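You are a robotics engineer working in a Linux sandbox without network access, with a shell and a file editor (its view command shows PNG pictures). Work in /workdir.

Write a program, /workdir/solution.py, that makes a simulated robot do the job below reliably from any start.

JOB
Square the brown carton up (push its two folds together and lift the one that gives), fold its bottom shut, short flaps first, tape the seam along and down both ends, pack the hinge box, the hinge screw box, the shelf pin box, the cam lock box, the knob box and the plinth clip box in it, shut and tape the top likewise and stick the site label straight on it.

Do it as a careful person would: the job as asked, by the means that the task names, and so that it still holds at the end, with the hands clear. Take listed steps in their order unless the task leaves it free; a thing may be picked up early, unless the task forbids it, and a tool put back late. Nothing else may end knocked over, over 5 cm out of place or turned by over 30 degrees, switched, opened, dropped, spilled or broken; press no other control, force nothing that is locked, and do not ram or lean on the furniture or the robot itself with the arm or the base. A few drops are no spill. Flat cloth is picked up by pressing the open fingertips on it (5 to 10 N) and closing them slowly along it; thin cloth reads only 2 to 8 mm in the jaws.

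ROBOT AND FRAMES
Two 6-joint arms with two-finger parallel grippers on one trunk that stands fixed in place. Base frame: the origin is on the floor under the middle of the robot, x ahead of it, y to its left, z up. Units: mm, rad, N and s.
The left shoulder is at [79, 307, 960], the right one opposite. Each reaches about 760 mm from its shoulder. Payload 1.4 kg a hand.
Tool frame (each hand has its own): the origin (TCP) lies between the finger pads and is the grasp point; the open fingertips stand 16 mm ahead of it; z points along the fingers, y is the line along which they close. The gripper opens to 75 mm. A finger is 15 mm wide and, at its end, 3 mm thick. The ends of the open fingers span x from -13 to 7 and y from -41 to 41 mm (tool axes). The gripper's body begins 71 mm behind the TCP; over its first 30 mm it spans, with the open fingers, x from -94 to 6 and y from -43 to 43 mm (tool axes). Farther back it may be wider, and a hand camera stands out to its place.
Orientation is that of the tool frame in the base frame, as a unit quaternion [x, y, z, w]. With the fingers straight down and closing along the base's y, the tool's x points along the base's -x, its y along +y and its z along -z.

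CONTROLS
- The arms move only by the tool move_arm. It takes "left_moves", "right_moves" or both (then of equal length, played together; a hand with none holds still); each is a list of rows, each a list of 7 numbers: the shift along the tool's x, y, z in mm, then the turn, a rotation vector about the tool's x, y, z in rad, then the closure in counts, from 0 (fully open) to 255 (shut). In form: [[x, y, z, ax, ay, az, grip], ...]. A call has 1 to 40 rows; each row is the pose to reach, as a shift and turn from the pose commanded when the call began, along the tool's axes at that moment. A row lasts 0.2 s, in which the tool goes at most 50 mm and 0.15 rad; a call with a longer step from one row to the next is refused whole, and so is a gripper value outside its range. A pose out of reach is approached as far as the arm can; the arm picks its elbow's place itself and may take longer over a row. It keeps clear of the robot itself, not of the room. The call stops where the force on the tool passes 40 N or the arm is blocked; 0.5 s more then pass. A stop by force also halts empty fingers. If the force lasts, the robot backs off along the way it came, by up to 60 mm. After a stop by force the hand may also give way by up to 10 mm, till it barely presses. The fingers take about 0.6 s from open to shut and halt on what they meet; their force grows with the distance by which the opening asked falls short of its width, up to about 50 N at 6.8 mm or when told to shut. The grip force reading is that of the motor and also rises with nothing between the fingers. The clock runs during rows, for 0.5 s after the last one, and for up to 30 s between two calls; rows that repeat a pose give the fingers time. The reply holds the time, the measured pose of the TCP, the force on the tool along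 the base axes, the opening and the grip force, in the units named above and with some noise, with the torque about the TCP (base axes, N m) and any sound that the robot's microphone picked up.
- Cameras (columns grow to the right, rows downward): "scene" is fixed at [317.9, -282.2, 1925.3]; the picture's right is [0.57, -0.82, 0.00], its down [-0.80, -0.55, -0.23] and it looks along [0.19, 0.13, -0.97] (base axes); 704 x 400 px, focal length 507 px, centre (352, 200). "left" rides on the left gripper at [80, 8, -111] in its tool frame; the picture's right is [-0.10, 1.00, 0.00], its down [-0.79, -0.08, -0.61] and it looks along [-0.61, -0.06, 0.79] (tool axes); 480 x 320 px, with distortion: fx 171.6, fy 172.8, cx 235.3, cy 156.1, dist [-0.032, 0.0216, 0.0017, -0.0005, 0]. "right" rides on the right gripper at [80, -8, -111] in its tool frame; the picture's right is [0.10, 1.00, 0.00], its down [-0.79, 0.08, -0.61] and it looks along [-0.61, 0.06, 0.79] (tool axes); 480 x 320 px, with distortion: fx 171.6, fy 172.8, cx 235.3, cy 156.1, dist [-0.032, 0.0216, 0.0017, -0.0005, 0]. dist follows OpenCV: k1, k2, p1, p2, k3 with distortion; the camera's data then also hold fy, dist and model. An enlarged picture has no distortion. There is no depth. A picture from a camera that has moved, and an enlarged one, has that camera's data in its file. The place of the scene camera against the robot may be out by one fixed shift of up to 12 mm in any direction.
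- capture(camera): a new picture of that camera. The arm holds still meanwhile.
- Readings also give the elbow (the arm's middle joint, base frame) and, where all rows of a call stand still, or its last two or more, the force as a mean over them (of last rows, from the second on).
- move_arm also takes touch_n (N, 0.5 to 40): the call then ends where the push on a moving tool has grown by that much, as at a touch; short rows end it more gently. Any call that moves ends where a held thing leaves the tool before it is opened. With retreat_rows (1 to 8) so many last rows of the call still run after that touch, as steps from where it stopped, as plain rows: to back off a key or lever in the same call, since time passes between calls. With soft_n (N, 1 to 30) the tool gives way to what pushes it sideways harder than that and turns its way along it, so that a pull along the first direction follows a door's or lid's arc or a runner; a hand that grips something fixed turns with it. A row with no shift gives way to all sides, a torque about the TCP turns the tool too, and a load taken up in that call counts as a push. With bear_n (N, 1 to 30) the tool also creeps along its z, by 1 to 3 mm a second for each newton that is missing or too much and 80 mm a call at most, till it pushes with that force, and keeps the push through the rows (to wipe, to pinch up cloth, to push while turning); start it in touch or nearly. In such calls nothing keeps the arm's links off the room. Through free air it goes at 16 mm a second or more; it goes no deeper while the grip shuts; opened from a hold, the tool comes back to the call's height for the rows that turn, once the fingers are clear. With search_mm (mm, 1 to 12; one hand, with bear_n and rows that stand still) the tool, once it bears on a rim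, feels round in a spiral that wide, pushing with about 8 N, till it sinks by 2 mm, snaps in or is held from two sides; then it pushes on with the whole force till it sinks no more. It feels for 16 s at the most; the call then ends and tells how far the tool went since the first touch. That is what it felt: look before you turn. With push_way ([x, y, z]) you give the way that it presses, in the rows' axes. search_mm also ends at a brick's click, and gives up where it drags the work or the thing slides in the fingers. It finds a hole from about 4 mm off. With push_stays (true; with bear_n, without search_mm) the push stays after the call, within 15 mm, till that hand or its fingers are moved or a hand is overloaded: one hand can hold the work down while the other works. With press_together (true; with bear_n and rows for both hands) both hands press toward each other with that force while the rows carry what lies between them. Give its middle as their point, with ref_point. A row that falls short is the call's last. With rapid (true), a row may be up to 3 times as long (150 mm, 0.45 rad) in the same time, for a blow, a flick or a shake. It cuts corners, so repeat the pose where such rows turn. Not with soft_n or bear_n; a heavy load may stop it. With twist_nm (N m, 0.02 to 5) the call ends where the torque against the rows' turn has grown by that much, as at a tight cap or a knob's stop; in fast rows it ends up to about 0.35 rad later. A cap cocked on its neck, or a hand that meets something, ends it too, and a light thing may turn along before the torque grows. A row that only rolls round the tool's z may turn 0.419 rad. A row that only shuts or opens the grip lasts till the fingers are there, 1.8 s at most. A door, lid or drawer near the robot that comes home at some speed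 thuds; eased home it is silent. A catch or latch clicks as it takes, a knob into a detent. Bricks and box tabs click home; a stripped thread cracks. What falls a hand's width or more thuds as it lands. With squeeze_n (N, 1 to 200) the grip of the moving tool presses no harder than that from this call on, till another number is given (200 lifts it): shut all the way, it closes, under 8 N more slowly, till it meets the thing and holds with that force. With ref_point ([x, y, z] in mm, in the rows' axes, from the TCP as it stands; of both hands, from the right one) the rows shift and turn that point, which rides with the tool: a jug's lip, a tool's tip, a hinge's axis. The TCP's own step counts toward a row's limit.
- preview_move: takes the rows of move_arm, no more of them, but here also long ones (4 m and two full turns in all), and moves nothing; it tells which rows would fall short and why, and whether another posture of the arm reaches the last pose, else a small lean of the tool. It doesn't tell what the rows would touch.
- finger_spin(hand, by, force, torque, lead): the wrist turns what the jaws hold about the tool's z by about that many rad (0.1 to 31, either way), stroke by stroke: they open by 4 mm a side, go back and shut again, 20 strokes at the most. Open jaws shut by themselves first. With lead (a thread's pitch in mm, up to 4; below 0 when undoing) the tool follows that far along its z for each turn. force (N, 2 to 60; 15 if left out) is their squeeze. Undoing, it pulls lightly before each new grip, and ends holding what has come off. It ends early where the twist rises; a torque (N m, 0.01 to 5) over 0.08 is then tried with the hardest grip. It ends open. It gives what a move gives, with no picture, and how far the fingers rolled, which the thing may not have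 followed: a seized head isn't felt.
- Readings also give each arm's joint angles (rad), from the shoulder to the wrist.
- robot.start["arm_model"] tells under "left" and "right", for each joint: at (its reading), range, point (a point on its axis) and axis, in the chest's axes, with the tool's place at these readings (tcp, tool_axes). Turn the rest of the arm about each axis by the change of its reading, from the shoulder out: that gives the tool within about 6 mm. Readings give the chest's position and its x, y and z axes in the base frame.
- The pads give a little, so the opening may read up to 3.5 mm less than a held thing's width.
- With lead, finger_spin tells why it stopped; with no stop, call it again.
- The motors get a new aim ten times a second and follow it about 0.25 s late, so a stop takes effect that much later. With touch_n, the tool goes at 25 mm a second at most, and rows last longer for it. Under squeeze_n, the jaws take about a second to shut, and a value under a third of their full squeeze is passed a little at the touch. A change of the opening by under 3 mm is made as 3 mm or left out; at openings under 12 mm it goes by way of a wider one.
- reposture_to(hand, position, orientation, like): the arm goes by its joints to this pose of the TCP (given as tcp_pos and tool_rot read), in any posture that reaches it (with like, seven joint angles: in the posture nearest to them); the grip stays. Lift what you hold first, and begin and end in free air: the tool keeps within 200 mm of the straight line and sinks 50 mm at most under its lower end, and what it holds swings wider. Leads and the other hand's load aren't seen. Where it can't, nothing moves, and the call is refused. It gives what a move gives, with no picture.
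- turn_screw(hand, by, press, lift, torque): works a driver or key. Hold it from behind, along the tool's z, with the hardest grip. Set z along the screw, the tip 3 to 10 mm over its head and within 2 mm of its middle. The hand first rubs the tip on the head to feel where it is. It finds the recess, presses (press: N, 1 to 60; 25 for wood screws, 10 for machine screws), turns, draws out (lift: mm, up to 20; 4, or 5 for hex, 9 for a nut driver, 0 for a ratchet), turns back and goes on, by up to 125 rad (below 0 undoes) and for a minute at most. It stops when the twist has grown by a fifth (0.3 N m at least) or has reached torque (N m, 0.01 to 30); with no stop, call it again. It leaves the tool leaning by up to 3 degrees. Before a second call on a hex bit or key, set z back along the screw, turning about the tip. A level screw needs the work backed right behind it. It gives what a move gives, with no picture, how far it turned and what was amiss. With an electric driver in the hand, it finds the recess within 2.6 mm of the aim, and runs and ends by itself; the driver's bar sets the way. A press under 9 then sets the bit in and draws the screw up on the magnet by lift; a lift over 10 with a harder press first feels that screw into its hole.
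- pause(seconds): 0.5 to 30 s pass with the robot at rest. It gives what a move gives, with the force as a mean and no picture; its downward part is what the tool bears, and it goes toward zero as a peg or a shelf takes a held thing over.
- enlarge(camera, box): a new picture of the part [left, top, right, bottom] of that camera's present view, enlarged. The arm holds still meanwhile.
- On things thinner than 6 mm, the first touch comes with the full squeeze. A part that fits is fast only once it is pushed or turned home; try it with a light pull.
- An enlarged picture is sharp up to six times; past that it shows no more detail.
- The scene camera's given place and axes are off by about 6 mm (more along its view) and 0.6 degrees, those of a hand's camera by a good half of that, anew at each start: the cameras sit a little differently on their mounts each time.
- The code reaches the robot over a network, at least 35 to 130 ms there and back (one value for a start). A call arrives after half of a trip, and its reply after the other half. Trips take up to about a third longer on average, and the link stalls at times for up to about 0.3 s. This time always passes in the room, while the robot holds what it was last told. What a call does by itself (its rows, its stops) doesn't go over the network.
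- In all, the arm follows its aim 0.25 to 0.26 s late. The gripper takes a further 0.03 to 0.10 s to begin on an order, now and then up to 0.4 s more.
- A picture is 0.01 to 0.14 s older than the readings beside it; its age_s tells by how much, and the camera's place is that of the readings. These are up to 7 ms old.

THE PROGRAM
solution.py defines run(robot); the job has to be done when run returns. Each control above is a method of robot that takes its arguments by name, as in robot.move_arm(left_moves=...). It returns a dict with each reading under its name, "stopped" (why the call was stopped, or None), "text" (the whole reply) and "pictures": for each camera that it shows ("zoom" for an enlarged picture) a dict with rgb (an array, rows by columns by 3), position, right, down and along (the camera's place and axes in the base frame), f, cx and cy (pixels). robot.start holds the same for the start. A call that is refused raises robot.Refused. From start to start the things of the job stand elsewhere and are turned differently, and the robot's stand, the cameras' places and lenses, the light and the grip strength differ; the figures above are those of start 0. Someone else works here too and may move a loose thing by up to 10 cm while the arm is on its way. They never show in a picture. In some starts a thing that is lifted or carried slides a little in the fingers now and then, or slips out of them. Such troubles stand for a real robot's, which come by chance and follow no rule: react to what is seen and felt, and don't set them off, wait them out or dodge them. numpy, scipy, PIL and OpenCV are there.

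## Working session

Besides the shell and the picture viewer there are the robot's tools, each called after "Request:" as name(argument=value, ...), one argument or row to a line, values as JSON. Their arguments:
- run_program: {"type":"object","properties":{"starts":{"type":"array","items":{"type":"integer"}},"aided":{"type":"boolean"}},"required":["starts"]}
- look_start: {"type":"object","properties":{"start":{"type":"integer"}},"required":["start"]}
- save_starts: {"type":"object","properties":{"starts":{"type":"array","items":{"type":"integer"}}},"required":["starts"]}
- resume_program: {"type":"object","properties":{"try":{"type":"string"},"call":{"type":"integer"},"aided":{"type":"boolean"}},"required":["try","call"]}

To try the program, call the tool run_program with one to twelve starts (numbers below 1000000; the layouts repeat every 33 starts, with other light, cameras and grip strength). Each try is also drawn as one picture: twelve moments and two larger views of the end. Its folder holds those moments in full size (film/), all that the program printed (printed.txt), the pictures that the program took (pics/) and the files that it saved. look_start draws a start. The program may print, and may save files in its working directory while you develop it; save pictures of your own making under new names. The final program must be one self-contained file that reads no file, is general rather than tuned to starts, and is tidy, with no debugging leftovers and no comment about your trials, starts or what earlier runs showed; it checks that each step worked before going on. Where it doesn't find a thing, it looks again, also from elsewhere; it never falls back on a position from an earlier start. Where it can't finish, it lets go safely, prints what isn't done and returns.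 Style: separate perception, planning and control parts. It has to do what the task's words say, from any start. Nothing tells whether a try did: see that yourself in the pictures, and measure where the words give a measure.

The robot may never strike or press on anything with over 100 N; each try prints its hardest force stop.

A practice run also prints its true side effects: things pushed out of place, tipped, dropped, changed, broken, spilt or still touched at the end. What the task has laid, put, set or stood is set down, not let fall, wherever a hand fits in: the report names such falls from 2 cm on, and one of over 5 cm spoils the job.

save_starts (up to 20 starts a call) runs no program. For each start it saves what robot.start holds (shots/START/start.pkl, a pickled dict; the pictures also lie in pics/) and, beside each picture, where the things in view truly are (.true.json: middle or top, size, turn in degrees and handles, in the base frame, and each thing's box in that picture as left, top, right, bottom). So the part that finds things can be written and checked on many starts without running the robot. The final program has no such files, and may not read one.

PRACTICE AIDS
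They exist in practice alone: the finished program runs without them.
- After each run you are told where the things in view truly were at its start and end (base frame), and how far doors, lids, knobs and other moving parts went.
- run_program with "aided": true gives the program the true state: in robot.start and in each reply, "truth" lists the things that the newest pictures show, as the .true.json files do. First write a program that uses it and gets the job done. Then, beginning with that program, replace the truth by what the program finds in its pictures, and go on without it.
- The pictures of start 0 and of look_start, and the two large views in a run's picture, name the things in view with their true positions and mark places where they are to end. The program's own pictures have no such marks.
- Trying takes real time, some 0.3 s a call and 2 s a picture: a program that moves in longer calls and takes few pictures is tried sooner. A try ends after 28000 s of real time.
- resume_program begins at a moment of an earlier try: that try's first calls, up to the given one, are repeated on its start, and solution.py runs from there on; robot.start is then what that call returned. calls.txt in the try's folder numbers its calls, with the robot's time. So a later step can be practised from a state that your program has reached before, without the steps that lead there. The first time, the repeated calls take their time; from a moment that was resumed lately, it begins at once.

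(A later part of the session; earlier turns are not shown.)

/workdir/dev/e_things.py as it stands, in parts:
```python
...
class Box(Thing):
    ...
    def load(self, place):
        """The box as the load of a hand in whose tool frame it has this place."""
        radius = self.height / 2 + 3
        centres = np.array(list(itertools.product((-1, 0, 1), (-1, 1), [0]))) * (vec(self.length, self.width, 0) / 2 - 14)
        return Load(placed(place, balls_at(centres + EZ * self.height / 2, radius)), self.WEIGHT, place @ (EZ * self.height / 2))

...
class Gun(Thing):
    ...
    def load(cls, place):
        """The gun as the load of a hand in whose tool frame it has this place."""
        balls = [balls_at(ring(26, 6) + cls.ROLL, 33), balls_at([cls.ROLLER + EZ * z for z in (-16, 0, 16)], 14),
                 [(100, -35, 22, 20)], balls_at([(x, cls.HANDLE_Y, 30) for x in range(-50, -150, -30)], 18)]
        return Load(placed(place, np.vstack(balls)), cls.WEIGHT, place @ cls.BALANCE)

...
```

View /workdir/runs/065_start7/tape_544.png

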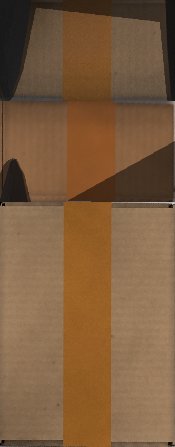

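View /workdir/runs/065_start7/film.png

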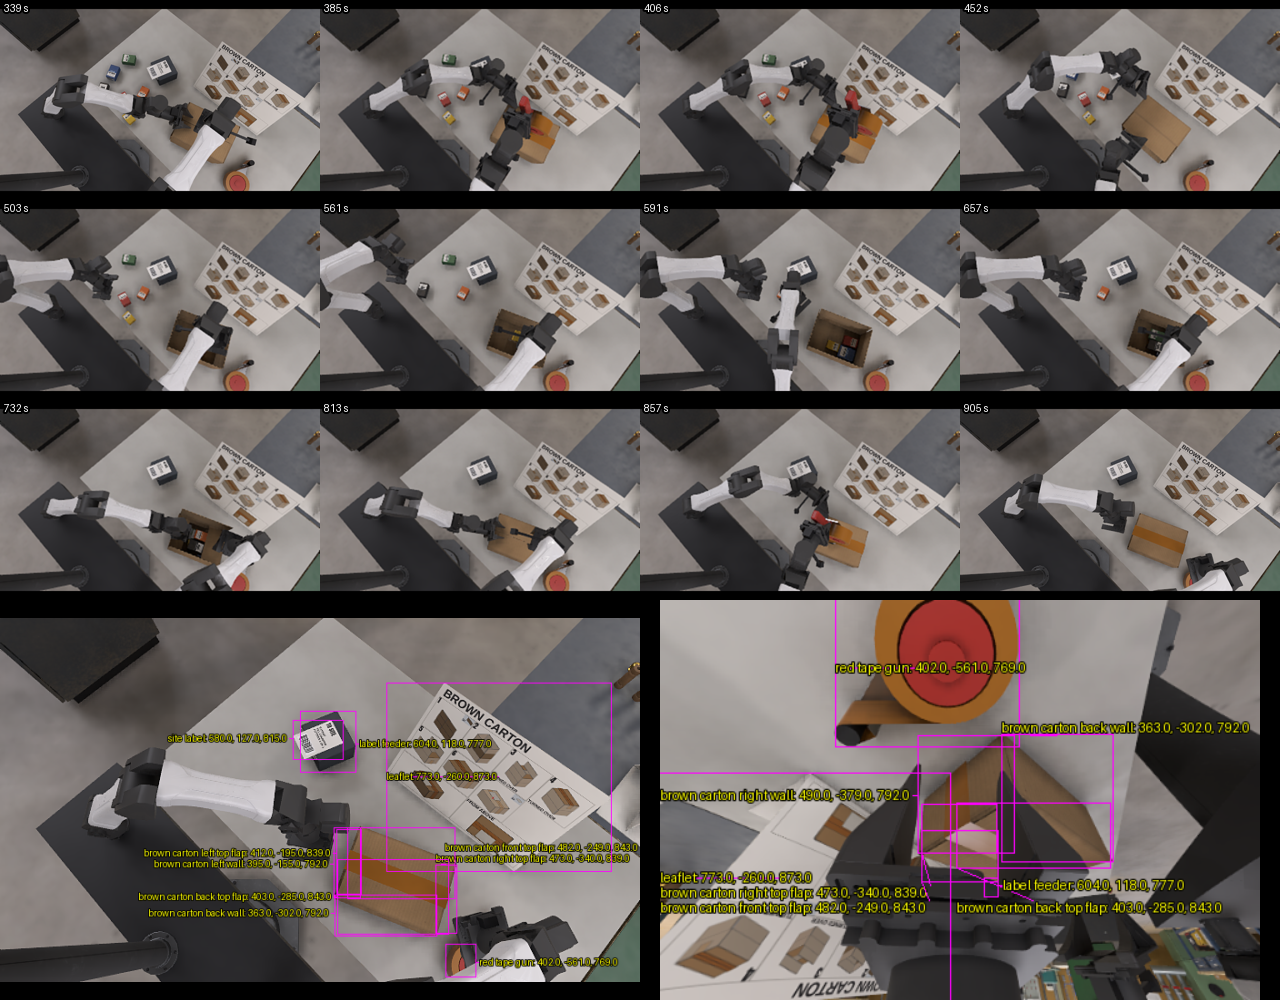

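```bash
cd /workdir/dev && cat g_moves.py
```

```text
# ======================================================================================
# Planning: the manoeuvres (their angles are in degrees)
# ======================================================================================

def sin(degrees):
    return math.sin(degrees * DEG)


def cos(degrees):
    return math.cos(degrees * DEG)


def tilted(point, axis, degrees):
    return Pose(point, turn(axis, degrees * DEG))


class Manoeuvre:
    """The steps of one hand in a frame. Its choices, each listed best first, are made to suit the room."""

    side, choices = "right", {}

    def __init__(self, frame, **given):
        self.frame, self.ease = frame, 0.0
        vars(self).update(given)

    def varied(self, **changes):
        return type(self)(**{**vars(self), **changes})

    def step(self, pose, opening, force=NO_FORCE, part=TIP):
        return Step(self.frame @ pose, opening, self.frame.R @ force, part)

    def load(self):
        return Load()

    def outline(self):
        """Enough of its steps to judge the room that it needs; the first is where it begins."""
        raise NotImplementedError

    def balls(self, arm):
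        """Balls that cover the arm all through its outline."""
        return np.vstack([arm_balls(arm, arm.joints(step.pose), np.vstack([hand_balls(step.opening), self.load().balls]))
                          for step in self.outline()])

    def suited(self, arms, obstacles):
        """The same manoeuvre with its open choices made and its ease rated."""
        free = {name: values for name, values in self.choices.items() if name not in vars(self)}

        def variant(ranks):
            return self.varied(**{name: free[name][rank] for name, rank in zip(free, ranks)})

        def ease_of(ranks):
            trial = variant(ranks)
            return ease(arms[trial.side], trial.outline(), obstacles, trial.load())

        options = itertools.product(*(range(len(values)) for values in free.values()))
        best, found = choose(options, ease_of, lambda ranks: 0.06 * sum(ranks))
        return variant(best).varied(ease=found)


class Glance(Manoeuvre):
    """A hand's camera looks at the origin of the frame from that hand's side of the table."""

    choices = dict(distance=(400, 480, 320, 560), slope=(40, 28, 52, 18), bearing=(65, 45, 85, 25, 105))

    def outline(self):
        bearing = -self.bearing if self.side == "left" else self.bearing
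        camera = facing((0, 0, 0), bearing, self.slope, 90).stepped((0, 0, -self.distance))
        return [self.step(camera @ self.camera.inv(), OPEN)]


class Slide(Manoeuvre):
    """A fingertip on the flat carton that takes it to a goal, together with one of the other hand."""

    choices = dict(pitch=(80, 70, 60), lean=(10, 20), along=(0, -40))

    def at(self, share, up, down=0.0, drag=0.0):
        sign = 1 if self.side == "left" else -1
        frame = self.frame.toward(self.goal, share)
        pose = facing((self.along, 160 * sign, 10 + up), 0, self.pitch, 0, -self.lean * sign, TIP_CORNER)
        way = self.goal @ pose.p - self.frame @ pose.p
        return Step(frame @ pose, SHUT, way * drag / (1 + np.linalg.norm(way)) - EZ * down, TIP_CORNER)

    def outline(self):
        return [self.at(0, 50), self.at(0, 0), self.at(0.5, 0), self.at(1, 0), self.at(1, 50)]


class Anchor(Manoeuvre):
    """The shut left hand on the table beside the left fold; later it shifts the carton and leans clear of it."""

    side, choices = "left", dict(pitch=(85, 75, 65, 55), lean=(22, 32, 42))

    def at(self, out, up, push=0.0, down=0.0, shifted=0.0, clear=0.0):
        clear = max(clear, np.interp(self.spread, (70, 100), (0, 1)))
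        point = (self.along, 125 + out - self.shift * shifted, up)
        pose = facing(point, 0, self.pitch, 0, -self.lean - (45 - self.lean) * clear, TIP_CORNER)
        return self.step(pose, SHUT, vec(0, -push, -down), TIP_CORNER)

    def landing(self):
        return [self.at(5, 10), self.at(4, 4), self.at(0, 3), self.at(0, 0, down=8)]

    def shifting(self):
        return [self.at(0, 0, 2, 2), self.at(0, 5, 3), self.at(0, 5, 3, 0, 0.8, 0.3), self.at(0, 5, 3, 0, 1, 1),
                self.at(0, 0, 2, 5, 1, 1)]

    def leaving(self):
        return [self.at(out, up, shifted=1, clear=1) for out, up in ((0, 0), (8, 20), (60, 75), (150, 130))]

    def outline(self):
        return [self.at(10, 50), self.at(5, 8), self.at(0, 8, shifted=1, clear=1), *self.leaving()[1:]]


class Fork(Manoeuvre):
    """The open right hand on the right fold: one pad pushes it, and the other finger keeps the top wall down."""

    choices = dict(pitch=(88, 80, 72, 64, 56))
    LEAN = 14.0
    PAD_END = vec(7, -OPEN / 2, 16)
    drop = FULL_DROP = OPEN * sin(LEAN)

    @staticmethod
    def force(spread):
        """Sideways and upward: the push toward the other fold that bends the walls at this angle."""
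        torque = np.interp(spread, (30, 45), (560, 450))
        return vec(240 + 170 * cos(spread), -170 * sin(spread)) * torque / (170 * 240 * sin(spread))

    def at(self, y, z, push=0.0, lift=0.0):
        pose = facing((self.along - 7, y, z), 0, self.pitch, 0, self.LEAN, self.PAD_END)
        return self.step(pose, OPEN, vec(0, push, lift), self.PAD_END)

    def on(self, spread, effort=1.0, shifted=0.0, off=0.0, down=0.0):
        push, lift = self.force(spread) * effort
        y = -123 - 170 * cos(spread) + self.drop * min(sin(self.LEAN), cos(spread) / sin(spread)) - self.shift * shifted
        return self.at(y - min(off, 15), 6 + 170 * sin(spread) - self.drop + off, push, lift - down)

    def seated(self, tool, spread):
        """The same manoeuvre for a fingertip that has come to sit this far below the fold."""
        height = (self.frame.inv() @ tool @ self.PAD_END)[2]
        return self.varied(drop=np.clip(6 + 170 * sin(spread) - height, 0, self.FULL_DROP))

    def entry(self):
        if self.spread < Carton.STILL_FLAT / DEG:
            return [self.at(-306, 60), self.at(-306, 8)]
        return [self.on(self.spread, 0, off=off) for off in (50, 8)]

    def outline(self):
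        return [*self.entry(), self.on(max(self.spread, 45)), self.on(75), self.on(75, shifted=1),
                self.on(145, shifted=1), self.on(85, 0, 1, 50)]


class StandUp(Manoeuvre):
    """Hooks the lying carton's upper flap, pinches it, carries the carton to a goal and tips it onto its far end.

    The frame and the goal lie on the edge that it tips over.
    """

    choices = dict(hook=(30, 35, 40, 45), hang=(80, 75, 70, 65), roll=(90, -90))
    LANDING = vec(Carton.HALF_WIDTH - 3, 0, 0)

    def at(self, share, tilt, pitch, opening, slack=0.0, up=0.0, back=0.0):
        edge = self.frame.toward(self.goal, share).moved(EZ * up)
        flap_end = edge @ tilted((0, 0, 0), EY, tilt) @ tilted((-self.length, 0, 174), EY, pitch - tilt)
        return Step(flap_end @ facing((22 - back, 0, slack), 0, 0, self.roll), opening)

    def entry(self):
        return [self.at(0, 0, self.hook, 70, slack, back=back) for slack, back in ((-8, 28), (22, 0))]

    def hooking(self):
        return [self.at(0, self.hook * share, self.hook, opening, slack)
                for share, opening, slack in ((0.33, 56, 24), (0.66, 42, 18), (1, 26, 10))]

    def pinch(self):
        return self.at(0, self.hook, self.hook, SHUT)

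    def carrying(self):
        tilts = {share: self.hook + (self.hang - self.hook) * share for share in (0.1, 0.25, 0.5, 0.75, 1)}
        return [self.at(share, tilt, tilt, SHUT, up=16) for share, tilt in tilts.items()]

    def tipping(self):
        rows = *[(self.hang, SHUT)] * 3, *[(self.hang, 24)] * 4, (82, 36), (85, 50)
        return [self.at(1, tilt, self.hang, opening) for tilt, opening in rows]

    def leaving(self):
        return self.at(1, 85, self.hang, 50, back=60)

    def outline(self):
        return [*self.entry(), self.pinch(), *self.carrying()[2::2], self.tipping()[-1], self.leaving()]


class RightFlap(Manoeuvre):
    """The right hand pinches the right flap, bends it and pushes it down; the frame lies on its crease."""

    choices = dict(pitch=(75, 68, 61))
    REACH = 54.0

    def on(self, angle, lean, opening, reach=REACH, off=2.0, force=NO_FORCE):
        point = (-5, reach * sin(angle) - off * cos(angle), reach * cos(angle) + off * sin(angle))
        tip = vec(0, -max(opening, 4) / 2, 16)
        pose = facing(point, 0, self.pitch, 0, -lean, tip)
        return self.step(pose, opening, force, pose.inv() @ (-5, 0, 0) if opening == SHUT else tip)

    def entry(self):
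        return [self.on(0, 0, 50, reach, 25) for reach in (108, self.REACH)]

    def bending(self):
        return [self.on(angle, angle, SHUT, force=-EZ * down) for angle, down in ((10, 6), (25, 6), (40, 5), (52, 3))]

    def pushing(self):
        rows = (54, 52, 12, 2), (54, 52, 25, 3), (54, 52, 40, 4), (54, 52, 50, 5), (65, 30, 50, 7), (80, 10, 50, 8), (104, 0, 50, 8)
        return [self.on(angle, lean, opening, force=vec(0, 0.7 * cos(angle), -sin(angle)) * push)
                for angle, lean, opening, push in rows]

    def leaving(self):
        return [self.on(75, 0, 50), self.on(35, 0, 50, 75), self.on(20, 0, 50, 105)]

    def outline(self):
        return [*self.entry(), self.bending()[-1], self.pushing()[-1], *self.leaving()]


class LeftFlap(Manoeuvre):
    """The left fingertips fold the left flap, then back its wall; the frame lies on its crease."""

    side, choices = "left", dict(pitch=(42, 35, 28, 21), heading=(-85, -75))
    FOLDING = ((-4, 65, 0, 0), (12, 63, 4, 1), (35, 57, 4.5, 2.5), (55, 42, 3.5, 4), (64, 20, 1.5, 5), (62, 0, 0, 6))

    def at(self, inward, up, push=0.0, down=0.0):
        pitch = np.interp(inward, (35, 60), (min(25, self.pitch), self.pitch))
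        return self.step(facing((0, -inward, up), self.heading, pitch), SHUT, vec(0, -push, -down))

    def folding(self):
        """Rows of how far inward and up the fingertips are, and how hard they push inward and down."""
        return [*self.FOLDING, (60, 6 - 60 * sin(self.pitch - 6), -1, 6)]

    def backing(self):
        return [self.at(-30, -15), self.at(-5, -15)]

    def rising(self):
        return [self.at(-18, 0), self.at(-18, 65)]

    def leaving(self):
        return [self.at(60, 20), self.at(40, 50), self.at(-30, 50)]

    def outline(self):
        return [*self.backing(), *self.rising(), *(self.at(*row) for row in self.folding()[2:])]


class Straddle(Manoeuvre):
    """Astride a short wall, the right hand squeezes its flap so far in that it stays down.

    The frame lies on the crease, and inward is the sign of the way along y into the carton.
    """

    choices = dict(pitch=(80, 73, 66, 59))
    # inward, up, opening, downward force
    SQUEEZING = ((40, 26, 70, 1), (44, 0, 70, 6), (38, -24, 66, 8), (36, -26, 42, 8), (24, -28, 28, 7), (14, -28, 17, 5))
    LEAVING = ((25, -26, 40, 0), (38, -20, 70, 0), (40, 10, 70, 0), (36, 100, 70, 0))

    def at(self, inward, up, opening, down=0.0, push=0.0):
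        tip = vec(0, self.inward * opening / 2, 16)
        pose = facing((-8, self.inward * inward, up), 0, self.pitch - max(up, 0) / 7, 0, 18 * self.inward, tip)
        return self.step(pose, opening, vec(0, push, -down), tip)

    def entry(self):
        return [self.at(*row) for row in (self.LEAVING[-1], *self.SQUEEZING[:2])]

    def bracing(self, push=0.0):
        """Holds the flap in, which keeps the walls square, and backs the wall against the other hand."""
        return self.at(42, -22, 52, 8, push)

    def outline(self):
        return [self.at(*row) for row in (self.LEAVING[-1], self.SQUEEZING[2], self.SQUEEZING[-1])]


class HoldDown(Manoeuvre):
    """The shut right hand, turned along the seam, keeps the right flap down; the frame lies on its crease."""

    choices = dict(slant=(8, 14, 20), pitch=(100, 92, 84))

    def at(self, up, down=0.0):
        pose = tilted((self.slant - 22, 52 - up / 3, up), EY, -self.slant) @ facing((0, 0, 0), -90, self.pitch)
        return self.step(pose, SHUT, -EZ * down)

    def outline(self):
        return [self.at(60), self.at(0, 4), self.at(100)]


class LongFlap(Manoeuvre):
    """The left hand pinches the end of a long flap and creases it; the frame lies on the crease."""

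    side, choices = "left", dict(pitch=(12, 20, 4, 28))

    def at(self, angle, opening=SHUT, down=0.0, out=0.0):
        pose = tilted((0, 0, 0), EY, angle * self.inward) @ facing((0, 97 + out, 68), -90, self.pitch)
        return self.step(pose, opening, -EZ * down, NO_FORCE)

    def outline(self):
        return [self.at(self.start, 40, out=60), self.at(self.start, down=10), self.at(80, down=10),
                self.at(self.end, 20, out=60)]


class Clasp(Manoeuvre):
    """The open right hand comes down on the long flaps, one fingertip on each."""

    choices = dict(pitch=(90, 84, 78, 72), roll=(90, -90), along=(-40, -70))

    def at(self, up, force=0.0, opening=OPEN):
        pose = facing((min(up, 48) / 6, self.along, up + 2), 0, self.pitch - up / 10, self.roll, part=TIP)
        return self.step(pose, opening, -EZ * force)

    def outline(self):
        return [self.at(100), self.at(48), self.at(0, 19, 45)]


class Press(Manoeuvre):
    """The left hand presses both long flaps shut."""

    side = "left"

    def at(self, up, force=0.0):
        return self.step(facing((0, 70, up + 2), -75, 15, part=TIP_CORNER), 45, -EZ * force, TIP_CORNER)

    def outline(self):
        return [self.at(40), self.at(0, 19)]


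class Steady(Manoeuvre):
    """Astride the far edge of the shut flaps, the open left hand holds the carton still."""

    side, choices = "left", dict(heading=(-105, -113, -98), pitch=(12, 6, 20))
    CORNER = vec(7, -OPEN / 2, 16)

    def at(self, up, force=0.0):
        pose = facing((64 + min(up, 11), 75, up + 2), self.heading, self.pitch, -60, part=self.CORNER)
        return self.step(pose, OPEN, -EZ * force, self.CORNER)

    def entry(self):
        press = Press(self.frame)
        return [press.at(0, 5), press.at(25), self.step(facing((60, 90, 52), -85, 15, part=TIP_CORNER), OPEN),
                self.at(60), self.at(10), self.at(0), self.at(0, 18)]

    def outline(self):
        return [self.at(0, 18)]


class Stroke(Manoeuvre):
    """The gun's roller goes up the right wall, along the seam and down the left wall."""

    WALL_PUSH, TOP_PUSH = 5.3, 7.0
    # Rows of the roller's y and z, and the slope at which the handle rises ahead of it.
    RISING = ((-132, -54, 82), (-132, -54, 82), (-132, -38, 82), (-132, -22, 82), (-132, -8, 82))
    FIRST_CORNER = ((-136, 0, 82), (-134, 22, 80), (-110, 22, 76))
    FIRST_HALF = ((-110, 12, 76), (-108, 12, 76), (-85, 12, 74), (-55, 12, 72), (-25, 12, 71), (4, 12, 70))
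    SECOND_HALF = ((4, 12, 70), (30, 12, 63), (58, 12, 54), (82, 12, 46), (100, 12, 42), (112, 12, 42))
    LAST_CORNER = ((119, 22, 42), (146, 17, 42), (146, -12, 42))
    SINKING = ((133, -12, 42), (133, -14, 42), (133, -28, 42), (133, -42, 41), (133, -54, 40))
    CUTTING = ((145, -60, 58), (158, -70, 58))
    LEAVING = ((160, -30, 50), (160, 50, 50), (0, 70, 70))

    def load(self):
        return Gun.load(self.grasp.inv())

    def at(self, y, z, slope, force=NO_FORCE, trim=NO_FORCE):
        gun = Pose.aimed(trim + (0, y, z), -EX, (0, -cos(slope), -sin(slope))).stepped(-Gun.ROLLER)
        return self.step(gun @ self.grasp, SHUT, force, self.grasp.inv() @ Gun.ROLLER)

    def roller(self, tool):
        return self.frame.inv() @ tool @ self.grasp.inv() @ Gun.ROLLER

    def outline(self):
        rows = self.FIRST_CORNER[1], *self.SECOND_HALF[::2], self.LAST_CORNER[1], self.CUTTING[-1]
        return [self.at(-170, -54, 82), self.at(*self.RISING[0], EY * self.WALL_PUSH),
                self.at(*self.SINKING[-1], -EY * self.WALL_PUSH), *(self.at(*row) for row in rows)]


class LayDown(Manoeuvre):
    """A fingertip on an end wall: with one of the other hand it lifts the carton, lets it swing and lays it down.

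    The frame and the goal lie on the far edge of the carton's foot.
    """

    choices = dict(pitch=(80, 70, 60, 50, 40), last_pitch=(80, 70, 60, 50), lean=(48, 58, 68))
    PIVOT = vec(-152, 0, 157)

    def at(self, share, tilt, height=None, off=0.0, push=0.0, lift=0.0):
        sign, frame = 1 if self.side == "left" else -1, self.frame.toward(self.goal, share)
        x, _, z = turn(EY, tilt * DEG) @ self.PIVOT
        pitch, corner = self.pitch + (self.last_pitch - self.pitch) * share, vec(7, sign * OPEN / 2, 16)
        pose = facing((x, (124 + off) * sign, height or z), 0, pitch, 0, -sign * self.lean, corner)
        return Step(frame @ pose, OPEN, frame.R @ (0, -sign * push, lift), corner)

    def lifting(self, push):
        return [self.at(*row, push=push, lift=0.6) for row in ((0.1, 15), (0.4, 25, 222), (0.7, 38, 230), (1, 52, 232))]

    def lowering(self, push):
        return [self.at(1, tilt, push=push) for tilt in (56, 70, 80, 90)] + [self.at(1, 90, push=push, lift=-1)]

    def outline(self):
        return [self.at(0, 0, off=35), self.at(0, 0, push=6), *self.lifting(6)[1::2], self.at(1, 90, push=6),
                self.at(1, 90, off=40)]


class Grasp(Manoeuvre):
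    """Takes a thing from its place, which is the frame, or sets it down there."""

    rise = 70.0

    def grasp(self):
        """The tool's pose in the frame of the thing's place."""
        raise NotImplementedError

    def at(self, up, opening):
        return Step((self.frame @ self.grasp()).moved(EZ * up), opening)

    def outline(self):
        return [self.at(up, self.opening) for up in (self.rise, 0)]


class GunCarry(Grasp):
    """By the handle from behind, to lay the gun down at a goal."""

    choices, opening = dict(pitch=(75, 65, 55)), 55.0

    def grasp(self):
        return facing((-62 + 0.4 * (75 - self.pitch), Gun.HANDLE_Y, Gun.MIDDLE_HEIGHT), 0, self.pitch)

    def outline(self):
        return Grasp.outline(self) + Grasp.outline(self.varied(frame=self.goal))


class GunHold(Grasp):
    """By the handle with the hand turned round, as taping needs it."""

    choices, opening = dict(pitch=(105, 112)), 55.0

    def grasp(self):
        return facing((-45, Gun.HANDLE_Y, Gun.MIDDLE_HEIGHT), 180, self.pitch)


class BoxGrasp(Grasp):
    """By the upper part of a box's long sides; if need be leaning and twisted, so that the box turns to fit."""

    choices = dict(pitch=(84, 72, 96, 60, 108, 48, 39), spare=(20, 12), lean=(0, 15, -15), twist=(0, 20, -20))

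    @property
    def opening(self):
        return min(OPEN, self.box.width + self.spare + 0.6 * abs(self.twist) + 0.3 * abs(self.lean))

    def grasp(self):
        point = ((self.pitch - 90) / 3.5, 0, max(self.box.height - 9, 24 + 0.3 * abs(self.lean)))
        return facing(point, self.twist, self.pitch, 0, self.lean)


class Stow(Manoeuvre):
    """Lowers a held box to its slot in the carton, whose place is the frame."""

    choices = dict(tilt=(0, 7, 14, 21))

    def at(self, up, opening):
        return self.step(self.slot.moved(EZ * up) @ self.grasp, opening)

    def above(self, opening):
        place = Pose((-5, 0.7 * self.slot.p[1], 212), turn(EY, -self.tilt * DEG) @ self.slot.R)
        return self.step(place @ self.grasp, opening)

    def outline(self):
        return [self.above(SHUT), self.at(45, SHUT), self.at(0, SHUT)]
```

```bash
cd /workdir/dev && cat h_planner.py && sed -n '/^class Thing/,/^class Box/p;/^class Label/,$p' e_things.py
```

```text
# ======================================================================================
# Planning: where to do what
# ======================================================================================

class Planner:
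    """Suits the manoeuvres to the world and picks the places for them."""

    GOOD = 0.45
    WORK_X, WORK_Y, WORK_YAW = 460.0, -255.0, 22 * DEG

    def __init__(self, arms, world):
        self.arms, self.world = arms, world

    def suit(self, manoeuvre, *touched, balls=None):
        return manoeuvre.suited(self.arms, Obstacles(self.world.blocks(*touched), balls))

    def supposing(self, **things):
        """A planner for the world as it would be with these things changed."""
        world = copy.copy(self.world)
        vars(world).update(things)
        return Planner(self.arms, world)

    def room_round(self, balls, *touched):
        """The least distance of some balls from what stands on the table."""
        return Obstacles(self.world.blocks(*touched)[1:]).gaps(balls).min()

    def places(self, xs, ys, yaws):
        return [Pose.flat(x, y, self.world.height, yaw) for x, y, yaw in itertools.product(xs, ys, yaws)]

    def squaring(self, *gone):
        """The anchor and the fork that open the carton where it lies, and the ease of it all."""
        carton = self.world.carton
        base = carton.base()

        @functools.cache
        def after_shift(shift):
            swept = np.vstack([carton.opened(spread * DEG, shift).balls() for spread in (75, 145)])
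            room = self.room_round(swept, carton, *gone) / 12
            square = carton.opened(math.pi / 2, shift)
            strayed = square.supposed(place=square.place.moved((-10, -30, 0)))
            return room if room < 0 else min(room, self.standing_up(square).ease, self.standing_up(strayed).ease + 0.3)

        @functools.cache
        def suited(kind, shift, along):
            return self.suit(kind(base, shift=shift, along=along, spread=carton.spread / DEG), carton, *gone)

        def ease_of(option):
            found = min(after_shift(option[0]), ((base @ (option[1], 125, 0))[0] - self.world.edge - 15) / 10)
            for kind in (Anchor, Fork):
                found = found - 1 if found < 0 else min(found, suited(kind, *option).ease)
            return found

        options = itertools.product((0, 25, 50, 75, 100), (0, -18, 18, -32, 32))
        best, found = choose(options, ease_of, lambda option: option[0] / 500 + abs(option[1]) / 300)
        return suited(Anchor, *best), suited(Fork, *best), found

    def making_room(self, good_enough):
        """Where the gun and then the flat carton have to go for the squaring; None for each that may stay."""
        carton, gun = self.world.carton, self.world.gun
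        if self.squaring()[2] > good_enough:
            return None, None

        def ease_of(place):
            moved = carton.supposed(place=place)
            if place is carton.place:
                return min(self.GOOD, self.squaring(gun)[2]) / self.GOOD
            found = min(self.room_round(moved.balls(), carton, gun) / 10, (place.p[0] - self.world.edge - 95) / 10)
            found = found if found < 0 else min(found, *(slide.ease for slide in self.sliding(place, gun)))
            found = found if found < 0 else min(found, self.supposing(carton=moved).squaring(gun)[2])
            return min(self.GOOD, found) / self.GOOD

        x, y, _ = carton.place.p
        places = self.places(x + vec(0, -35, 35, -70, 70, 100), y + vec(0, -25, -50, 25, 50),
                             {carton.place.yaw, np.clip(carton.place.yaw, -3 * DEG, 8 * DEG)})
        place, _ = choose([carton.place, *places], ease_of,
                          lambda place: 0.1 * (place is not carton.place) + carton.place.gap(place)[0] / 500)
        later = self.supposing(carton=carton.supposed(place=place))
        blocked = later.squaring()[2] < 0.8 * min(self.GOOD, later.squaring(gun)[2])
        blocked |= place is not carton.place and Obstacles(gun.blocks()).gaps(later.world.carton.balls()).min() < 8
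        return self.gun_aside(later) if blocked else None, None if place is carton.place else place

    def sliding(self, goal, *gone):
        carton = self.world.carton
        return [self.suit(Slide(carton.place, goal=goal, side=side), carton, *gone) for side in SIDES]

    def carrying_gun(self, goal):
        """The manoeuvre that lays the gun down at a goal; its ease takes in the room that the gun has there."""
        gun = self.world.gun
        balls = gun.load(goal).balls
        room = min(self.room_round(balls, gun) / 15, (balls[:, 0].min() - self.world.edge + 25) / 20)
        if room < 0:
            return GunCarry(gun.place, ease=room - 1)
        carry = self.suit(GunCarry(gun.place, goal=goal), gun)
        return carry.varied(ease=min(room, carry.ease))

    def gun_aside(self, later):
        gun = self.world.gun

        def ease_of(place):
            moved = gun.supposed(place=place)
            found = min(self.carrying_gun(place).ease, later.room_round(gun.load(place).balls, gun) / 15)
            found = found if found < 0 else min(found, later.supposing(gun=moved).squaring()[2])
            return min(self.GOOD, found) / self.GOOD

        x, y, _ = gun.place.p
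        places = self.places(x + vec(0, -50, 40, -100), y - vec(30, 60, 90, 120), vec(15, 0, -15) * DEG)
        return choose(places, ease_of, lambda place: np.dot(gun.place.gap(place), (1 / 500, 0.2)))[0]

    def holding_gun(self, place):
        return self.suit(GunHold(place), self.world.gun)

    def gun_parking(self):
        """Where to lay the gun so that it can be taken for taping and is out of the carton's way."""
        world = self.world
        carton = Obstacles(world.carton.blocks())

        def ease_of(place):
            found = min(1, (carton.gaps(Gun.load(place).balls).min() - 30) / 30)
            for manoeuvre in (self.holding_gun, self.carrying_gun):
                found = found - 1 if found < 0 else min(found, manoeuvre(place).ease)
            return found

        places = self.places(range(380, 501, 30), range(-490, -611, -30), vec(35, 45, 55, 65) * DEG)
        return choose(places, ease_of, lambda place: math.dist(place.p[:2], (410, -550)) / 400)[0]

    def work_place(self):
        """Where to stand the carton: near the place that suits both arms best, and clear of everything."""
        world = self.world
        standing = world.carton.supposed(lying=False, spread=math.pi / 2, place=Pose()).balls()
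        obstacles = Obstacles(world.blocks(world.carton)[1:] + world.gun.supposed(place=world.gun.home).blocks())

        def ease_of(place):
            return min(1, obstacles.gaps(placed(place, standing)).min() / 30, (place.p[0] - world.edge - 100) / 20)

        places = self.places(self.WORK_X + np.arange(-45, 31, 15), self.WORK_Y + np.arange(-45, 46, 15), [self.WORK_YAW])
        return choose(places, ease_of, lambda place: math.dist(place.p[:2], (self.WORK_X, self.WORK_Y)) / 100)[0]

    def standing_up(self, carton):
        edge = carton.place.stepped((carton.depth(), -85 * math.cos(carton.spread), 0))
        length = carton.depth() + Carton.HALF_HEIGHT + Carton.FLAP
        goal = self.work_place().stepped(-StandUp.LANDING)
        return self.suit(StandUp(edge, goal=goal, length=length), carton)

    def laying_down(self):
        """For both hands, the manoeuvre that lays the carton down with its open end toward the robot."""
        world, carton = self.world, self.world.carton
        foot = carton.place.stepped((Carton.HALF_WIDTH, 0, 0))

        @functools.cache
        def suited(goal, side):
            return self.suit(LayDown(foot, goal=goal, side=side), carton)

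        def ease_of(goal):
            laid = carton.laid_down(goal)
            found = min(1, self.room_round(laid.balls(), carton) / 40, (laid.corners()[:, 0].min() - world.edge - 5) / 20)
            for side in SIDES:
                found = found - 1 if found < 0 else min(found, suited(goal, side).ease)
            return found if found < 0 else min(found, self.standing_up(laid).ease)

        goals = self.places(range(290, 441, 25), range(-200, -291, -30), vec(5, 14) * DEG)
        best, _ = choose(goals, ease_of, lambda goal: math.dist(goal.p[:2], (365, -245)) / 400)
        return [suited(best, side) for side in SIDES]

    def taking_box(self, box, sides=("right",), **given):
        options = [self.suit(BoxGrasp(end, box=box, side=side, **given), box) for side in sides for end in box.ends()]
        return max(options, key=lambda grasp: grasp.ease - (abs(grasp.pitch - 84) / 4 + abs(grasp.lean) + abs(grasp.twist)) / 100)

    def fetching(self, box, pitch):
        """The grasps that bring a box into the right hand at this pitch: that one alone, or by way of another place."""
        plain = dict(lean=0, twist=0)
        direct = self.taking_box(box, pitch=pitch, **plain)
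        if direct.ease > self.GOOD:
            return [direct]
        first = self.taking_box(box, SIDES)

        def laying(goal):
            return self.suit(first.varied(frame=goal, **plain), box)

        def ease_of(goal):
            found = min(1, self.room_round(box.load(goal).balls, box) / 30, (goal.p[0] - self.world.edge - 45) / 15)
            found = found - 2 if found < 0 else min(found, laying(goal).ease)
            return found - 1 if found < 0 else min(found, self.taking_box(box.supposed(place=goal), pitch=pitch, **plain).ease)

        yaws = vec(0, -25, 25, -55, 55, -85, 85) * DEG
        goals = self.places(range(270, 541, 30), range(-90, 211, 30), yaws) + self.places(*box.place.p[:2, None], yaws)
        goal, found = choose(goals, ease_of, lambda goal: math.dist(goal.p[:2], (380, 0)) / 500 + abs(goal.yaw) / 10)
        return [direct] if direct.ease > min(first.ease, found) else [first, laying(goal).varied(ease=found)]

    def next_box(self):
        """The grasps for the first of the loose boxes that the hands have room to fetch."""
        pitch, plans = 55 if len(self.world.carton.contents) < 2 else 84, []
        for box in self.world.loose_boxes():
            plans.append(self.fetching(box, pitch))
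            if min(grasp.ease for grasp in plans[-1]) > 0.2:
                break
        return max(plans, key=lambda plan: min(grasp.ease for grasp in plan))

    def slot(self, box):
        """Where the next box goes in the carton: two rows from the right wall on, then on top of these.

        The left end stays empty, so that its flap can be bent far enough in.
        """
        contents = self.world.carton.contents
        row, side = contents[len(contents) % 2::2], 1 if len(contents) % 2 else -1
        if len(row) < 2:
            y, z = sum(each.length + 3 for each in row) + box.length / 2 - 111, 7
        else:
            y, z = -14, 6 + max(each.height for each in row)
        return Pose.flat(side * (box.width / 2 + 4.5), y, z, -math.pi / 2)

    def stowing(self, grasp):
        carton = self.world.carton
        return self.suit(Stow(carton.place, slot=self.slot(grasp.box), grasp=grasp.grasp()), carton)
class Thing:
    """Something on the table. Its place is a level frame on the table, or None while unknown."""

    colours = ()
    spacing, grid, enough = 4.0, 3.0, 0.45
    turns = np.arange(-48, 49, 8) * DEG
    loose, taken_from = True, None

    def __init__(self, name, solids=()):
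        self.name, self.shape, self.place = name, list(solids), None

    @property
    def home(self):
        return self.taken_from or self.place

    def solids(self):
        """Convex solids, as corners in the frame of its place, that make up what is seen of it."""
        return self.shape

    def corners(self):
        return self.place @ np.vstack(self.solids())

    def blocks(self):
        corners = np.vstack(self.solids())
        return [Block(self.place, corners.min(0), corners.max(0))]

    def supposed(self, **changes):
        """A copy of it as it would be after these changes."""
        twin = copy.copy(self)
        vars(twin).update(changes)
        return twin

    def evidence(self, view):
        return view.likeness(*self.colours)

    def fit(self, sights, frame):
        def solids_of(values):
            return [Pose.flat(*values[:2], frame.p[2], values[2]) @ solid for solid in self.solids()]
        return fit_shape(sights, solids_of, (*frame.p[:2], frame.yaw), (30, 30, 0.5), spacing=self.spacing)

    def adopt(self, values, height):
        self.place = Pose.flat(*values[:2], height, values[2])

    def sights(self, views):
        return [(view, self.evidence(view)) for view in views]

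    def spot(self, views, centre, half, yaws):
        """Search a wide part of the table and take the best match as its rough place; False if there is none."""
        score, place = search_shape(self.sights(views), self.solids(), centre, half, yaws, 1.5 * self.grid)[0]
        self.place = place if score > 0.0 else None
        self.last = round(score, 2)  # dev
        return self.place is not None

    def locate(self, views, centre, half, yaws):
        """Search the views round a point of the table; True if it was clearly made out there."""
        sights = self.sights(views)
        found = search_shape(sights, self.solids(), centre, half, yaws, self.grid)
        fits = [self.fit(sights, frame) for score, frame in found[:3] if score > 0.05]
        last = [round(float(x), 2) for x in (found[0][0], *[fit.agreement for fit in fits])]; was = self.place  # dev
        fits = [fit for fit in fits if fit.agreement > self.enough and fit.spread[:2].max() < 2.0]
        if fits:
            self.adopt(max(fits, key=lambda fit: fit.agreement).values, centre[2])
        seen(self, was, views, last, fits)  # dev
        return bool(fits)


class Box(Thing):
class Label(Thing):
    """The site label on its feeder; x runs along it, away from its free end."""

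    LENGTH, WIDTH, HEIGHT = 114.0, 76.0, 75.0
    FEEDER = (-34, -61, 0), (86, 61, 75)
    enough = 0.5

    def __init__(self):
        super().__init__("site label", [cuboid((-57, -38, self.HEIGHT), (57, 38, self.HEIGHT + 0.3))])

    def evidence(self, view):
        """White paper, with its print filled in."""
        red, blue, light = view.tone
        paper = ramp(light, -0.45, 0.15) * ramp(np.hypot(red, blue), 0.25, 0.15)
        size = 2 * round(3.0 / view.mm_per_pixel(view.at_height(view.size / 2, 800))) + 1
        return cv2.morphologyEx(paper.astype(np.float32), cv2.MORPH_CLOSE, np.ones((min(size, 21),) * 2, np.uint8))

    def blocks(self):
        return [Block(self.place, *self.FEEDER), Block(self.place, (-57, -38, 70), (0, 38, 76))]


class Card(Thing):
    """The leaning instruction card, known by its brown drawings; x points to its back."""

    LEAN = Pose((0, 0, 0), turn(EY, 27 * DEG))
    DRAWINGS = ((148, 226), (49, 234), (-52, 237), (-151, 239), (148, 142), (49, 145), (-52, 135), (100, 53), (-102, 49))
    grid = 4.0

    def __init__(self):
        disc = Pose.aimed((0, 0, 0), EX, EY) @ ring(28)
        super().__init__("instruction card", [self.LEAN @ (disc + (0, y, z)) for y, z in self.DRAWINGS])

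    def evidence(self, view):
        red, blue, _ = view.tone
        return (ramp(red, 0.02, 0.06) * ramp(blue, -0.03, -0.09)).astype(np.float32)

    def blocks(self):
        return [Block(self.place @ self.LEAN, (-5, -215, 0), (60, 215, 302))]


def table_colour(views, height):
    """The colour of the table: the commonest light grey where the work lies."""
    colours = []
    for view in views:
        pixels = view.project(plane_grid(Pose((500, -170, height)), (130, 420), 6))
        colours.append(sample(view.rgb, pixels)[sample(view.hidden, pixels, 1.0) < 0.1].astype(float))
    colours = np.vstack(colours)
    return np.median(colours[(np.ptp(colours, axis=1) < 0.27 * colours.max(1)) & (colours.max(1) > 60)], 0)


def table_edge(views, height, things):
    """The x of the table's near edge: the line, near the nearest thing, at which plain table ends in most views."""
    nearest = min(thing.corners()[:, 0].min() + 35 * isinstance(thing, Carton) for thing in things)
    points = plane_grid(Pose((nearest - 45, -150, height)), (55, 450), 2)
    steps = np.zeros(points.shape[1])
    for view in views:
        pixels, hidden = view.project(points), view.hidden.copy()
        for thing in things:
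            fill_hull(hidden, view.project(thing.corners()))
        red, blue, light = tone = np.array([sample(part.astype(np.float32), pixels) for part in view.tone])
        plain = ndimage.minimum_filter1d(sample(hidden, pixels, 1.0) < 0.1, 9, axis=1)
        plain &= np.roll((np.hypot(red, blue) < 0.08) & (np.abs(light) < 0.4), -5, axis=1)
        change = np.sum(np.clip(ndimage.gaussian_filter1d(tone, 1.0, axis=2, order=1), -0.03, 0.03) * plain, 1)
        steps += np.sqrt(np.linalg.norm(change, axis=0))
    return points[0, np.argmax(steps), 0]


class World:
    """What is known of the table and the things on it."""

    STAND = (Block(Pose(), (-70, -410, 800), (170, 410, 892)), Block(Pose(), (-70, -35, 800), (0, 35, 1800)),
             Block(Pose(), (5, 245, 870), (115, 355, 990)), Block(Pose(), (5, -355, 870), (115, -245, 990)))

    def __init__(self):
        self.height, self.edge = TABLE_HEIGHT, 170.0
        self.carton, self.gun, self.label, self.card = Carton(), Gun(), Label(), Card()
        self.boxes = [Box(*kind) for kind in Box.KINDS]
        self.surveyed = False

    def things(self):
        things = (self.carton, self.gun, self.label, self.card, *self.boxes)
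        return [thing for thing in things if thing.place and thing.loose]

    def loose_boxes(self):
        return [box for box in self.boxes if box.loose]

    def blocks(self, *without):
        """Everything that the arms have to keep clear of; before the survey, all that might be there."""
        table, names = Pose((0, 0, self.height)), [thing.name for thing in without]
        blocks = [Block(table, (170, -1100, -60), (1100, 700, 0 if self.surveyed else 95)), *self.STAND]
        if not self.card.place:
            blocks += [Block(table, (580, -600, 0), (1000, 150, 280))]
        return blocks + [block for thing in self.things() if thing.name not in names for block in thing.blocks()]
```

```bash
cd /workdir && ls runs/002*/ runs/002*/pics | head -50; ls runs | head; cat runs/065_start7/printed.txt | tail -30; cat shots/7/pics/*scene*.true.json | python3 -c "
import json,sys
for t in json.load(sys.stdin):
    if 'label' in t['name']: print(t)"
```

```text
runs/002_start9/:
calls.txt
film
film.png
pics
printed.txt
solution.py

runs/002_start9/pics:
000_left.json
000_left.png
000_right.json
000_right.png
000_scene.json
000_scene.png
001_zoom.json
001_zoom.png
002_zoom.json
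002_zoom.png
003_zoom.json
003_zoom.png
004_zoom.json
004_zoom.png
005_zoom.json
005_zoom.png
006_zoom.json
006_zoom.png
007_zoom.json
007_zoom.png
008_zoom.json
008_zoom.png
002_start9
003_start10
004_start9
005_start10
006_start7
007_start7
008_start7
009_start7
010_start7
011_start7
[ WARN:0@702.259] global loadsave.cpp:1063 imwrite_ Unsupported depth image for selected encoder is fallbacked to CV_8U.Traceback (most recent call last):
  File "<string>", line 4, in <module>
    if 'label' in t['name']: print(t)
                  ~^^^^^^^^
TypeError: string indices must be integers, not 'str'
```

```bash
cd /workdir/dev && cat b_arm.py | sed -n 1,140p; sed -n 1,80p c_space.py
```

```text
# A waypoint of a hand: its pose, its opening, and the force that a part of it exerts there.
Step = collections.namedtuple("Step", "pose opening force part", defaults=(None, NO_FORCE, TIP))

# What a hand carries, in its tool frame: balls that cover it, its weight and its centre of mass.
Load = collections.namedtuple("Load", "balls weight balance", defaults=(np.zeros((0, 4)), 0.0, TIP))


class Arm:
    """An arm's kinematics, with the errors by which the real arm differs from its readings.

    The joints are swing, shoulder, elbow, pitch, yaw and roll. The errors are a small turn and
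    shift of each joint's frame and of the camera's seat; the joints also sag and have some play.
    """

    SHOULDER_OUT, UPPER_ARM, FOREARM, FOREARM_RISE, WRIST_LINK = 20.0, 264.0, 245.0, 60.0, 74.0
    LINKS = np.array([(0, 0, 0), (SHOULDER_OUT, 0, 0), (0, 0, UPPER_ARM), (FOREARM, 0, FOREARM_RISE),
                      (WRIST_LINK, 0, 0), (0, 0, 0)])
    AXES = np.array([EZ, EY, EY, EY, EZ, EX])
    WRIST_TO_TCP = vec(44.0, 0.0, 166.3)
    TOOL = Pose.aimed((0, 0, 0), EX, -EZ).stepped(WRIST_TO_TCP)
    LOW = vec(-2.58, -1.535, 0.035, -1.535, -1.535, -2.059)
    HIGH = vec(2.58, 2.059, 3.054, 1.535, 1.535, 2.059)
    USUAL = vec(0.0, 0.2, 1.9, 0.4, 0.0, 0.0)
    STIFFNESS = vec(80, 80, 80, 10, 10, 10) * 1000.0
    SAG, PLAY = vec(0, 0.3, 0, 1.1, 0, 0) * DEG / 300, vec(0, 0.1, 0.25, 0.2, 0.25, 0.15) * DEG
    ERROR_SPREAD = np.ravel(np.array([(0.3, 0.7, 0.5, 7, 3, 2), (0.1, 0.4, 0.1, 0.5, 0.5, 3), (0.1, 0.3, 0.1, 0.5, 0.5, 1),
                                      (0.1, 2.0, 0.1, 1.5, 0.5, 0.5), (0.2, 0.6, 2.0, 1.5, 0.5, 0.5),
                                      (2.5, 0.3, 0.8, 3, 0.5, 0.5), (0.25, 0.25, 0.25, 3, 2.5, 2.5)]) * np.repeat((DEG, 1), 3))

    def __init__(self, side):
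        self.side = side
        self.base = vec(60, 300 if side == "left" else -300, 960)
        self.errors = np.zeros(len(self.ERROR_SPREAD))
        self.offsets = np.zeros(6)

    def set_errors(self, errors):
        self.errors = errors
        self.offsets = self.joints(self.real_chain(self.USUAL)[1]) - self.USUAL

    def joints(self, tool):
        """The joint angles of the ideal arm for a tool pose; None if it is too far."""
        wrist = tool @ -self.WRIST_TO_TCP - self.base
        swing = math.atan2(wrist[1], wrist[0])
        c, s = math.cos(swing), math.sin(swing)
        local = np.array([[c, s, 0], [-s, c, 0], [0, 0, 1]]) @ tool.R
        yaw = math.asin(max(-1.0, min(1.0, local[1, 2])))
        pitch = math.atan2(-local[2, 2], local[0, 2])
        up = vec(math.sin(pitch), 0, math.cos(pitch))
        roll = math.atan2(up @ local[:, 1], -up @ local[:, 0])
        out = math.hypot(wrist[0], wrist[1]) - self.SHOULDER_OUT - self.WRIST_LINK * math.cos(pitch)
        high = wrist[2] + self.WRIST_LINK * math.sin(pitch)
        fore, reach = math.hypot(self.FOREARM, self.FOREARM_RISE), math.hypot(out, high)
        cos_bend = (reach ** 2 - self.UPPER_ARM ** 2 - fore ** 2) / (2 * self.UPPER_ARM * fore)
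        if abs(cos_bend) >= 1:
            return None
        bend = math.acos(cos_bend)
        shoulder = math.atan2(out, high) - math.atan2(fore * math.sin(bend), self.UPPER_ARM + fore * cos_bend)
        elbow = bend + math.atan2(self.FOREARM_RISE, self.FOREARM)
        return vec(swing, shoulder, elbow, pitch - shoulder - elbow + math.pi / 2, yaw, roll)

    def room(self, tool):
        """How far (rad) the tightest joint is from its end; below zero if the pose can't be had."""
        q = self.joints(tool)
        if q is None:
            return -1.0
        read = q - self.offsets
        stretch = min(q[2], read[2]) - math.atan2(self.FOREARM_RISE, self.FOREARM) - 0.25
        return min((read - self.LOW).min(), (self.HIGH - read).min(), stretch, math.pi / 2 - 0.03 - abs(q[4]))

    def chain(self, q, errors=None):
        """The frames of the six joints, and the tool's pose."""
        frame, frames = Pose(self.base), []
        for k, angle in enumerate(q - vec(0, 0, math.pi / 2, 0, 0, 0)):
            link = Pose(self.LINKS[k], spun(self.AXES[k] * angle))
            frame = frame @ (link if errors is None else displaced(link, errors[6 * k:6 * k + 6]))
            frames.append(frame)
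        return frames, frame @ self.TOOL

    def lines(self, frames):
        """A point and the direction of each joint's axis."""
        return np.array([f.p for f in frames]), np.array([f.R @ axis for f, axis in zip(frames, self.AXES)])

    def real_chain(self, q):
        frames, tool = self.chain(q)
        points, axes = self.lines(frames)
        levers = -np.cross(axes, tool @ (-40, 0, -110) - points)[:, 2]
        return self.chain(q + self.SAG * levers + self.PLAY * np.tanh(levers / 10), self.errors)

    def real(self, read):
        """Where the tool is when it is read at this pose."""
        q = self.joints(read)
        return read if q is None else self.real_chain(q)[1]

    def reading(self, tool):
        """The pose to command so that the tool really gets to this one."""
        read = self.chain(self.joints(tool) - self.offsets)[1]
        for _ in range(2):
            read = tool @ self.real(read).inv() @ read
        return read

    def camera(self, read, told):
        """The real pose of the hand's camera, and the twist of it that each error makes."""
        frames, tool = self.real_chain(self.joints(read))
        camera = tool @ displaced(read.inv() @ told, self.errors[36:])
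        pairs = zip(frames + [camera], [Pose()] + frames[:-1] + [tool])
        return camera, np.vstack([frame_twists(Pose(frame.p, parent.R)) for frame, parent in pairs])

    def levers(self, tool, part):
        """The torque on each joint for a unit force of a part of the hand along each axis."""
        points, axes = self.lines(self.chain(self.joints(tool))[0])
        return np.cross(axes, tool @ part - points)

    def aim(self, step, load):
        """The pose to aim at so that the soft arm, with its load, stands at the step and exerts its force."""
        q = self.joints(step.pose)
        if q is None or not (load.weight or np.any(step.force)):
            return step.pose
        torques = self.levers(step.pose, step.part) @ step.force + self.levers(step.pose, load.balance)[:, 2] * load.weight
        return self.chain(q + torques / self.STIFFNESS)[1]

    def push(self, tool, aim, part, load):
        """The force that a part of the hand exerts when the arm is held off its aim like this."""
        torques = (self.joints(aim) - self.joints(tool)) * self.STIFFNESS - self.levers(tool, load.balance)[:, 2] * load.weight
        trust = vec(1, 1, 1, 4, 4, 4)
        return np.linalg.lstsq(self.levers(tool, part) * trust[:, None], torques * trust, rcond=None)[0]


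def frame_twists(frame):
    """Unit turns about a frame's axes and unit shifts along them, as twists about the origin."""
    axes = frame.R.T
    return np.block([[axes, np.cross(frame.p, axes)], [np.zeros((3, 3)), axes]])


def displaced(frame, error):
    """A frame turned about its origin and shifted by six small values along its parent's axes."""
    return Pose(frame.p + error[3:], spun(error[:3]) @ frame.R)


# ======================================================================================
# Planning: room for the arms, and ways through it
# ======================================================================================

class Block:
    """An obstacle in the shape of a box."""

    def __init__(self, frame, low, high):
        self.pose, self.half = frame.stepped(np.add(low, high) / 2), np.subtract(high, low) / 2


FINGER_BALLS = np.array([(4, 13, 3), (-4, 13, 3), (3, -3, 4), (-22, -3, 4), (0, -22, 7), (-38, -22, 7),
                         (-4, -46, 12), (-35, -48, 14), (-60, -48, 13), (-84, -52, 11)], float)
HAND_BALLS = np.array([(-44, 0, -90, 32), (-44, 0, -125, 32), (-12, 24, -74, 19), (-12, -24, -74, 19),
                       (-77, 24, -74, 19), (-77, -24, -74, 19), (-80, 0, -88, 16),
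                       (10, 0, -112, 12), (45, 0, -112, 12), (80, 0, -112, 21)], float)


def hand_balls(gap):
    """Balls (x, y, z, radius) that cover a hand, in its tool frame; the fingertips come first."""
    x, z, radius = np.repeat(FINGER_BALLS, 2, axis=0).T
    y = (gap / 2 + radius) * np.tile([1, -1], len(FINGER_BALLS))
    return np.vstack([np.column_stack([x, y, z, radius]), HAND_BALLS])


def placed(pose, balls):
    return np.column_stack([pose @ balls[:, :3], balls[:, 3]])


LINK_BALLS = ((1, np.array([(0, 0, 180, 44), (0, 0, 264, 50)])),
              (2, np.array([(37, 0, 60, 38), (86, 0, 60, 38), (135, 0, 60, 38), (191, 0, 60, 38), (245, 0, 60, 45)])),
              (3, np.array([(74, 0, 0, 40), (74, 0, 65, 42)])))


def arm_balls(arm, q, hand):
    """Balls that cover an arm and what its hand is made of or holds, in the base frame."""
    frames, tool = arm.chain(q)
    return np.vstack([placed(tool, hand)] + [placed(frames[joint], balls) for joint, balls in LINK_BALLS])


def arm_parts(arm, q, tool, gap):
    """Groups of balls whose hulls hide what lies behind an arm; the fingers and the palm come first."""
    frames, hand = arm.chain(q)[0], placed(tool, hand_balls(gap))
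    upper, fore, wrist = (placed(frames[joint], balls) for joint, balls in LINK_BALLS)
    return [hand[0:20:2], hand[1:20:2], hand[12:27], hand[27:], np.vstack([hand[20:22], wrist[:1]]),
            np.vstack([wrist, fore[-1:]]), np.vstack([fore, upper[-1:]]), np.vstack([upper, (*arm.base, 55)])]


def balls_at(points, radius):
    return np.column_stack([points, np.full(len(points), radius)])


class Obstacles:
    """Blocks and balls to keep clear of."""

    def __init__(self, blocks, balls=None):
        self.axes = np.array([block.pose.R for block in blocks])
        self.shifts = np.array([[block.pose.p @ block.pose.R] for block in blocks])
        self.halves, self.balls = np.array([[block.half] for block in blocks]), balls

    def gaps(self, balls):
        """The distance of each ball from the nearest obstacle."""
        beyond = np.abs(balls[:, :3] @ self.axes - self.shifts) - self.halves
        gaps = (np.linalg.norm(np.maximum(beyond, 0), axis=-1) + np.minimum(beyond.max(-1), 0)).min(0)
        if self.balls is not None:
            gaps = np.minimum(gaps, (spatial.distance.cdist(balls[:, :3], self.balls[:, :3]) - self.balls[:, 3]).min(1))
        return gaps - balls[:, 3]


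def plan_way(arm, start, goal, hand, obstacles, margin):
    """Tool poses along a free way by the joints; near its ends it may be as tight as they are."""
    ends = [arm.joints(start), arm.joints(goal)]
    if ends[0] is None or ends[1] is None:
        return None
    end_balls = [arm_balls(arm, q, hand) for q in ends]
    end_gaps = [obstacles.gaps(balls) for balls in end_balls]

    def steps(a, b):
```

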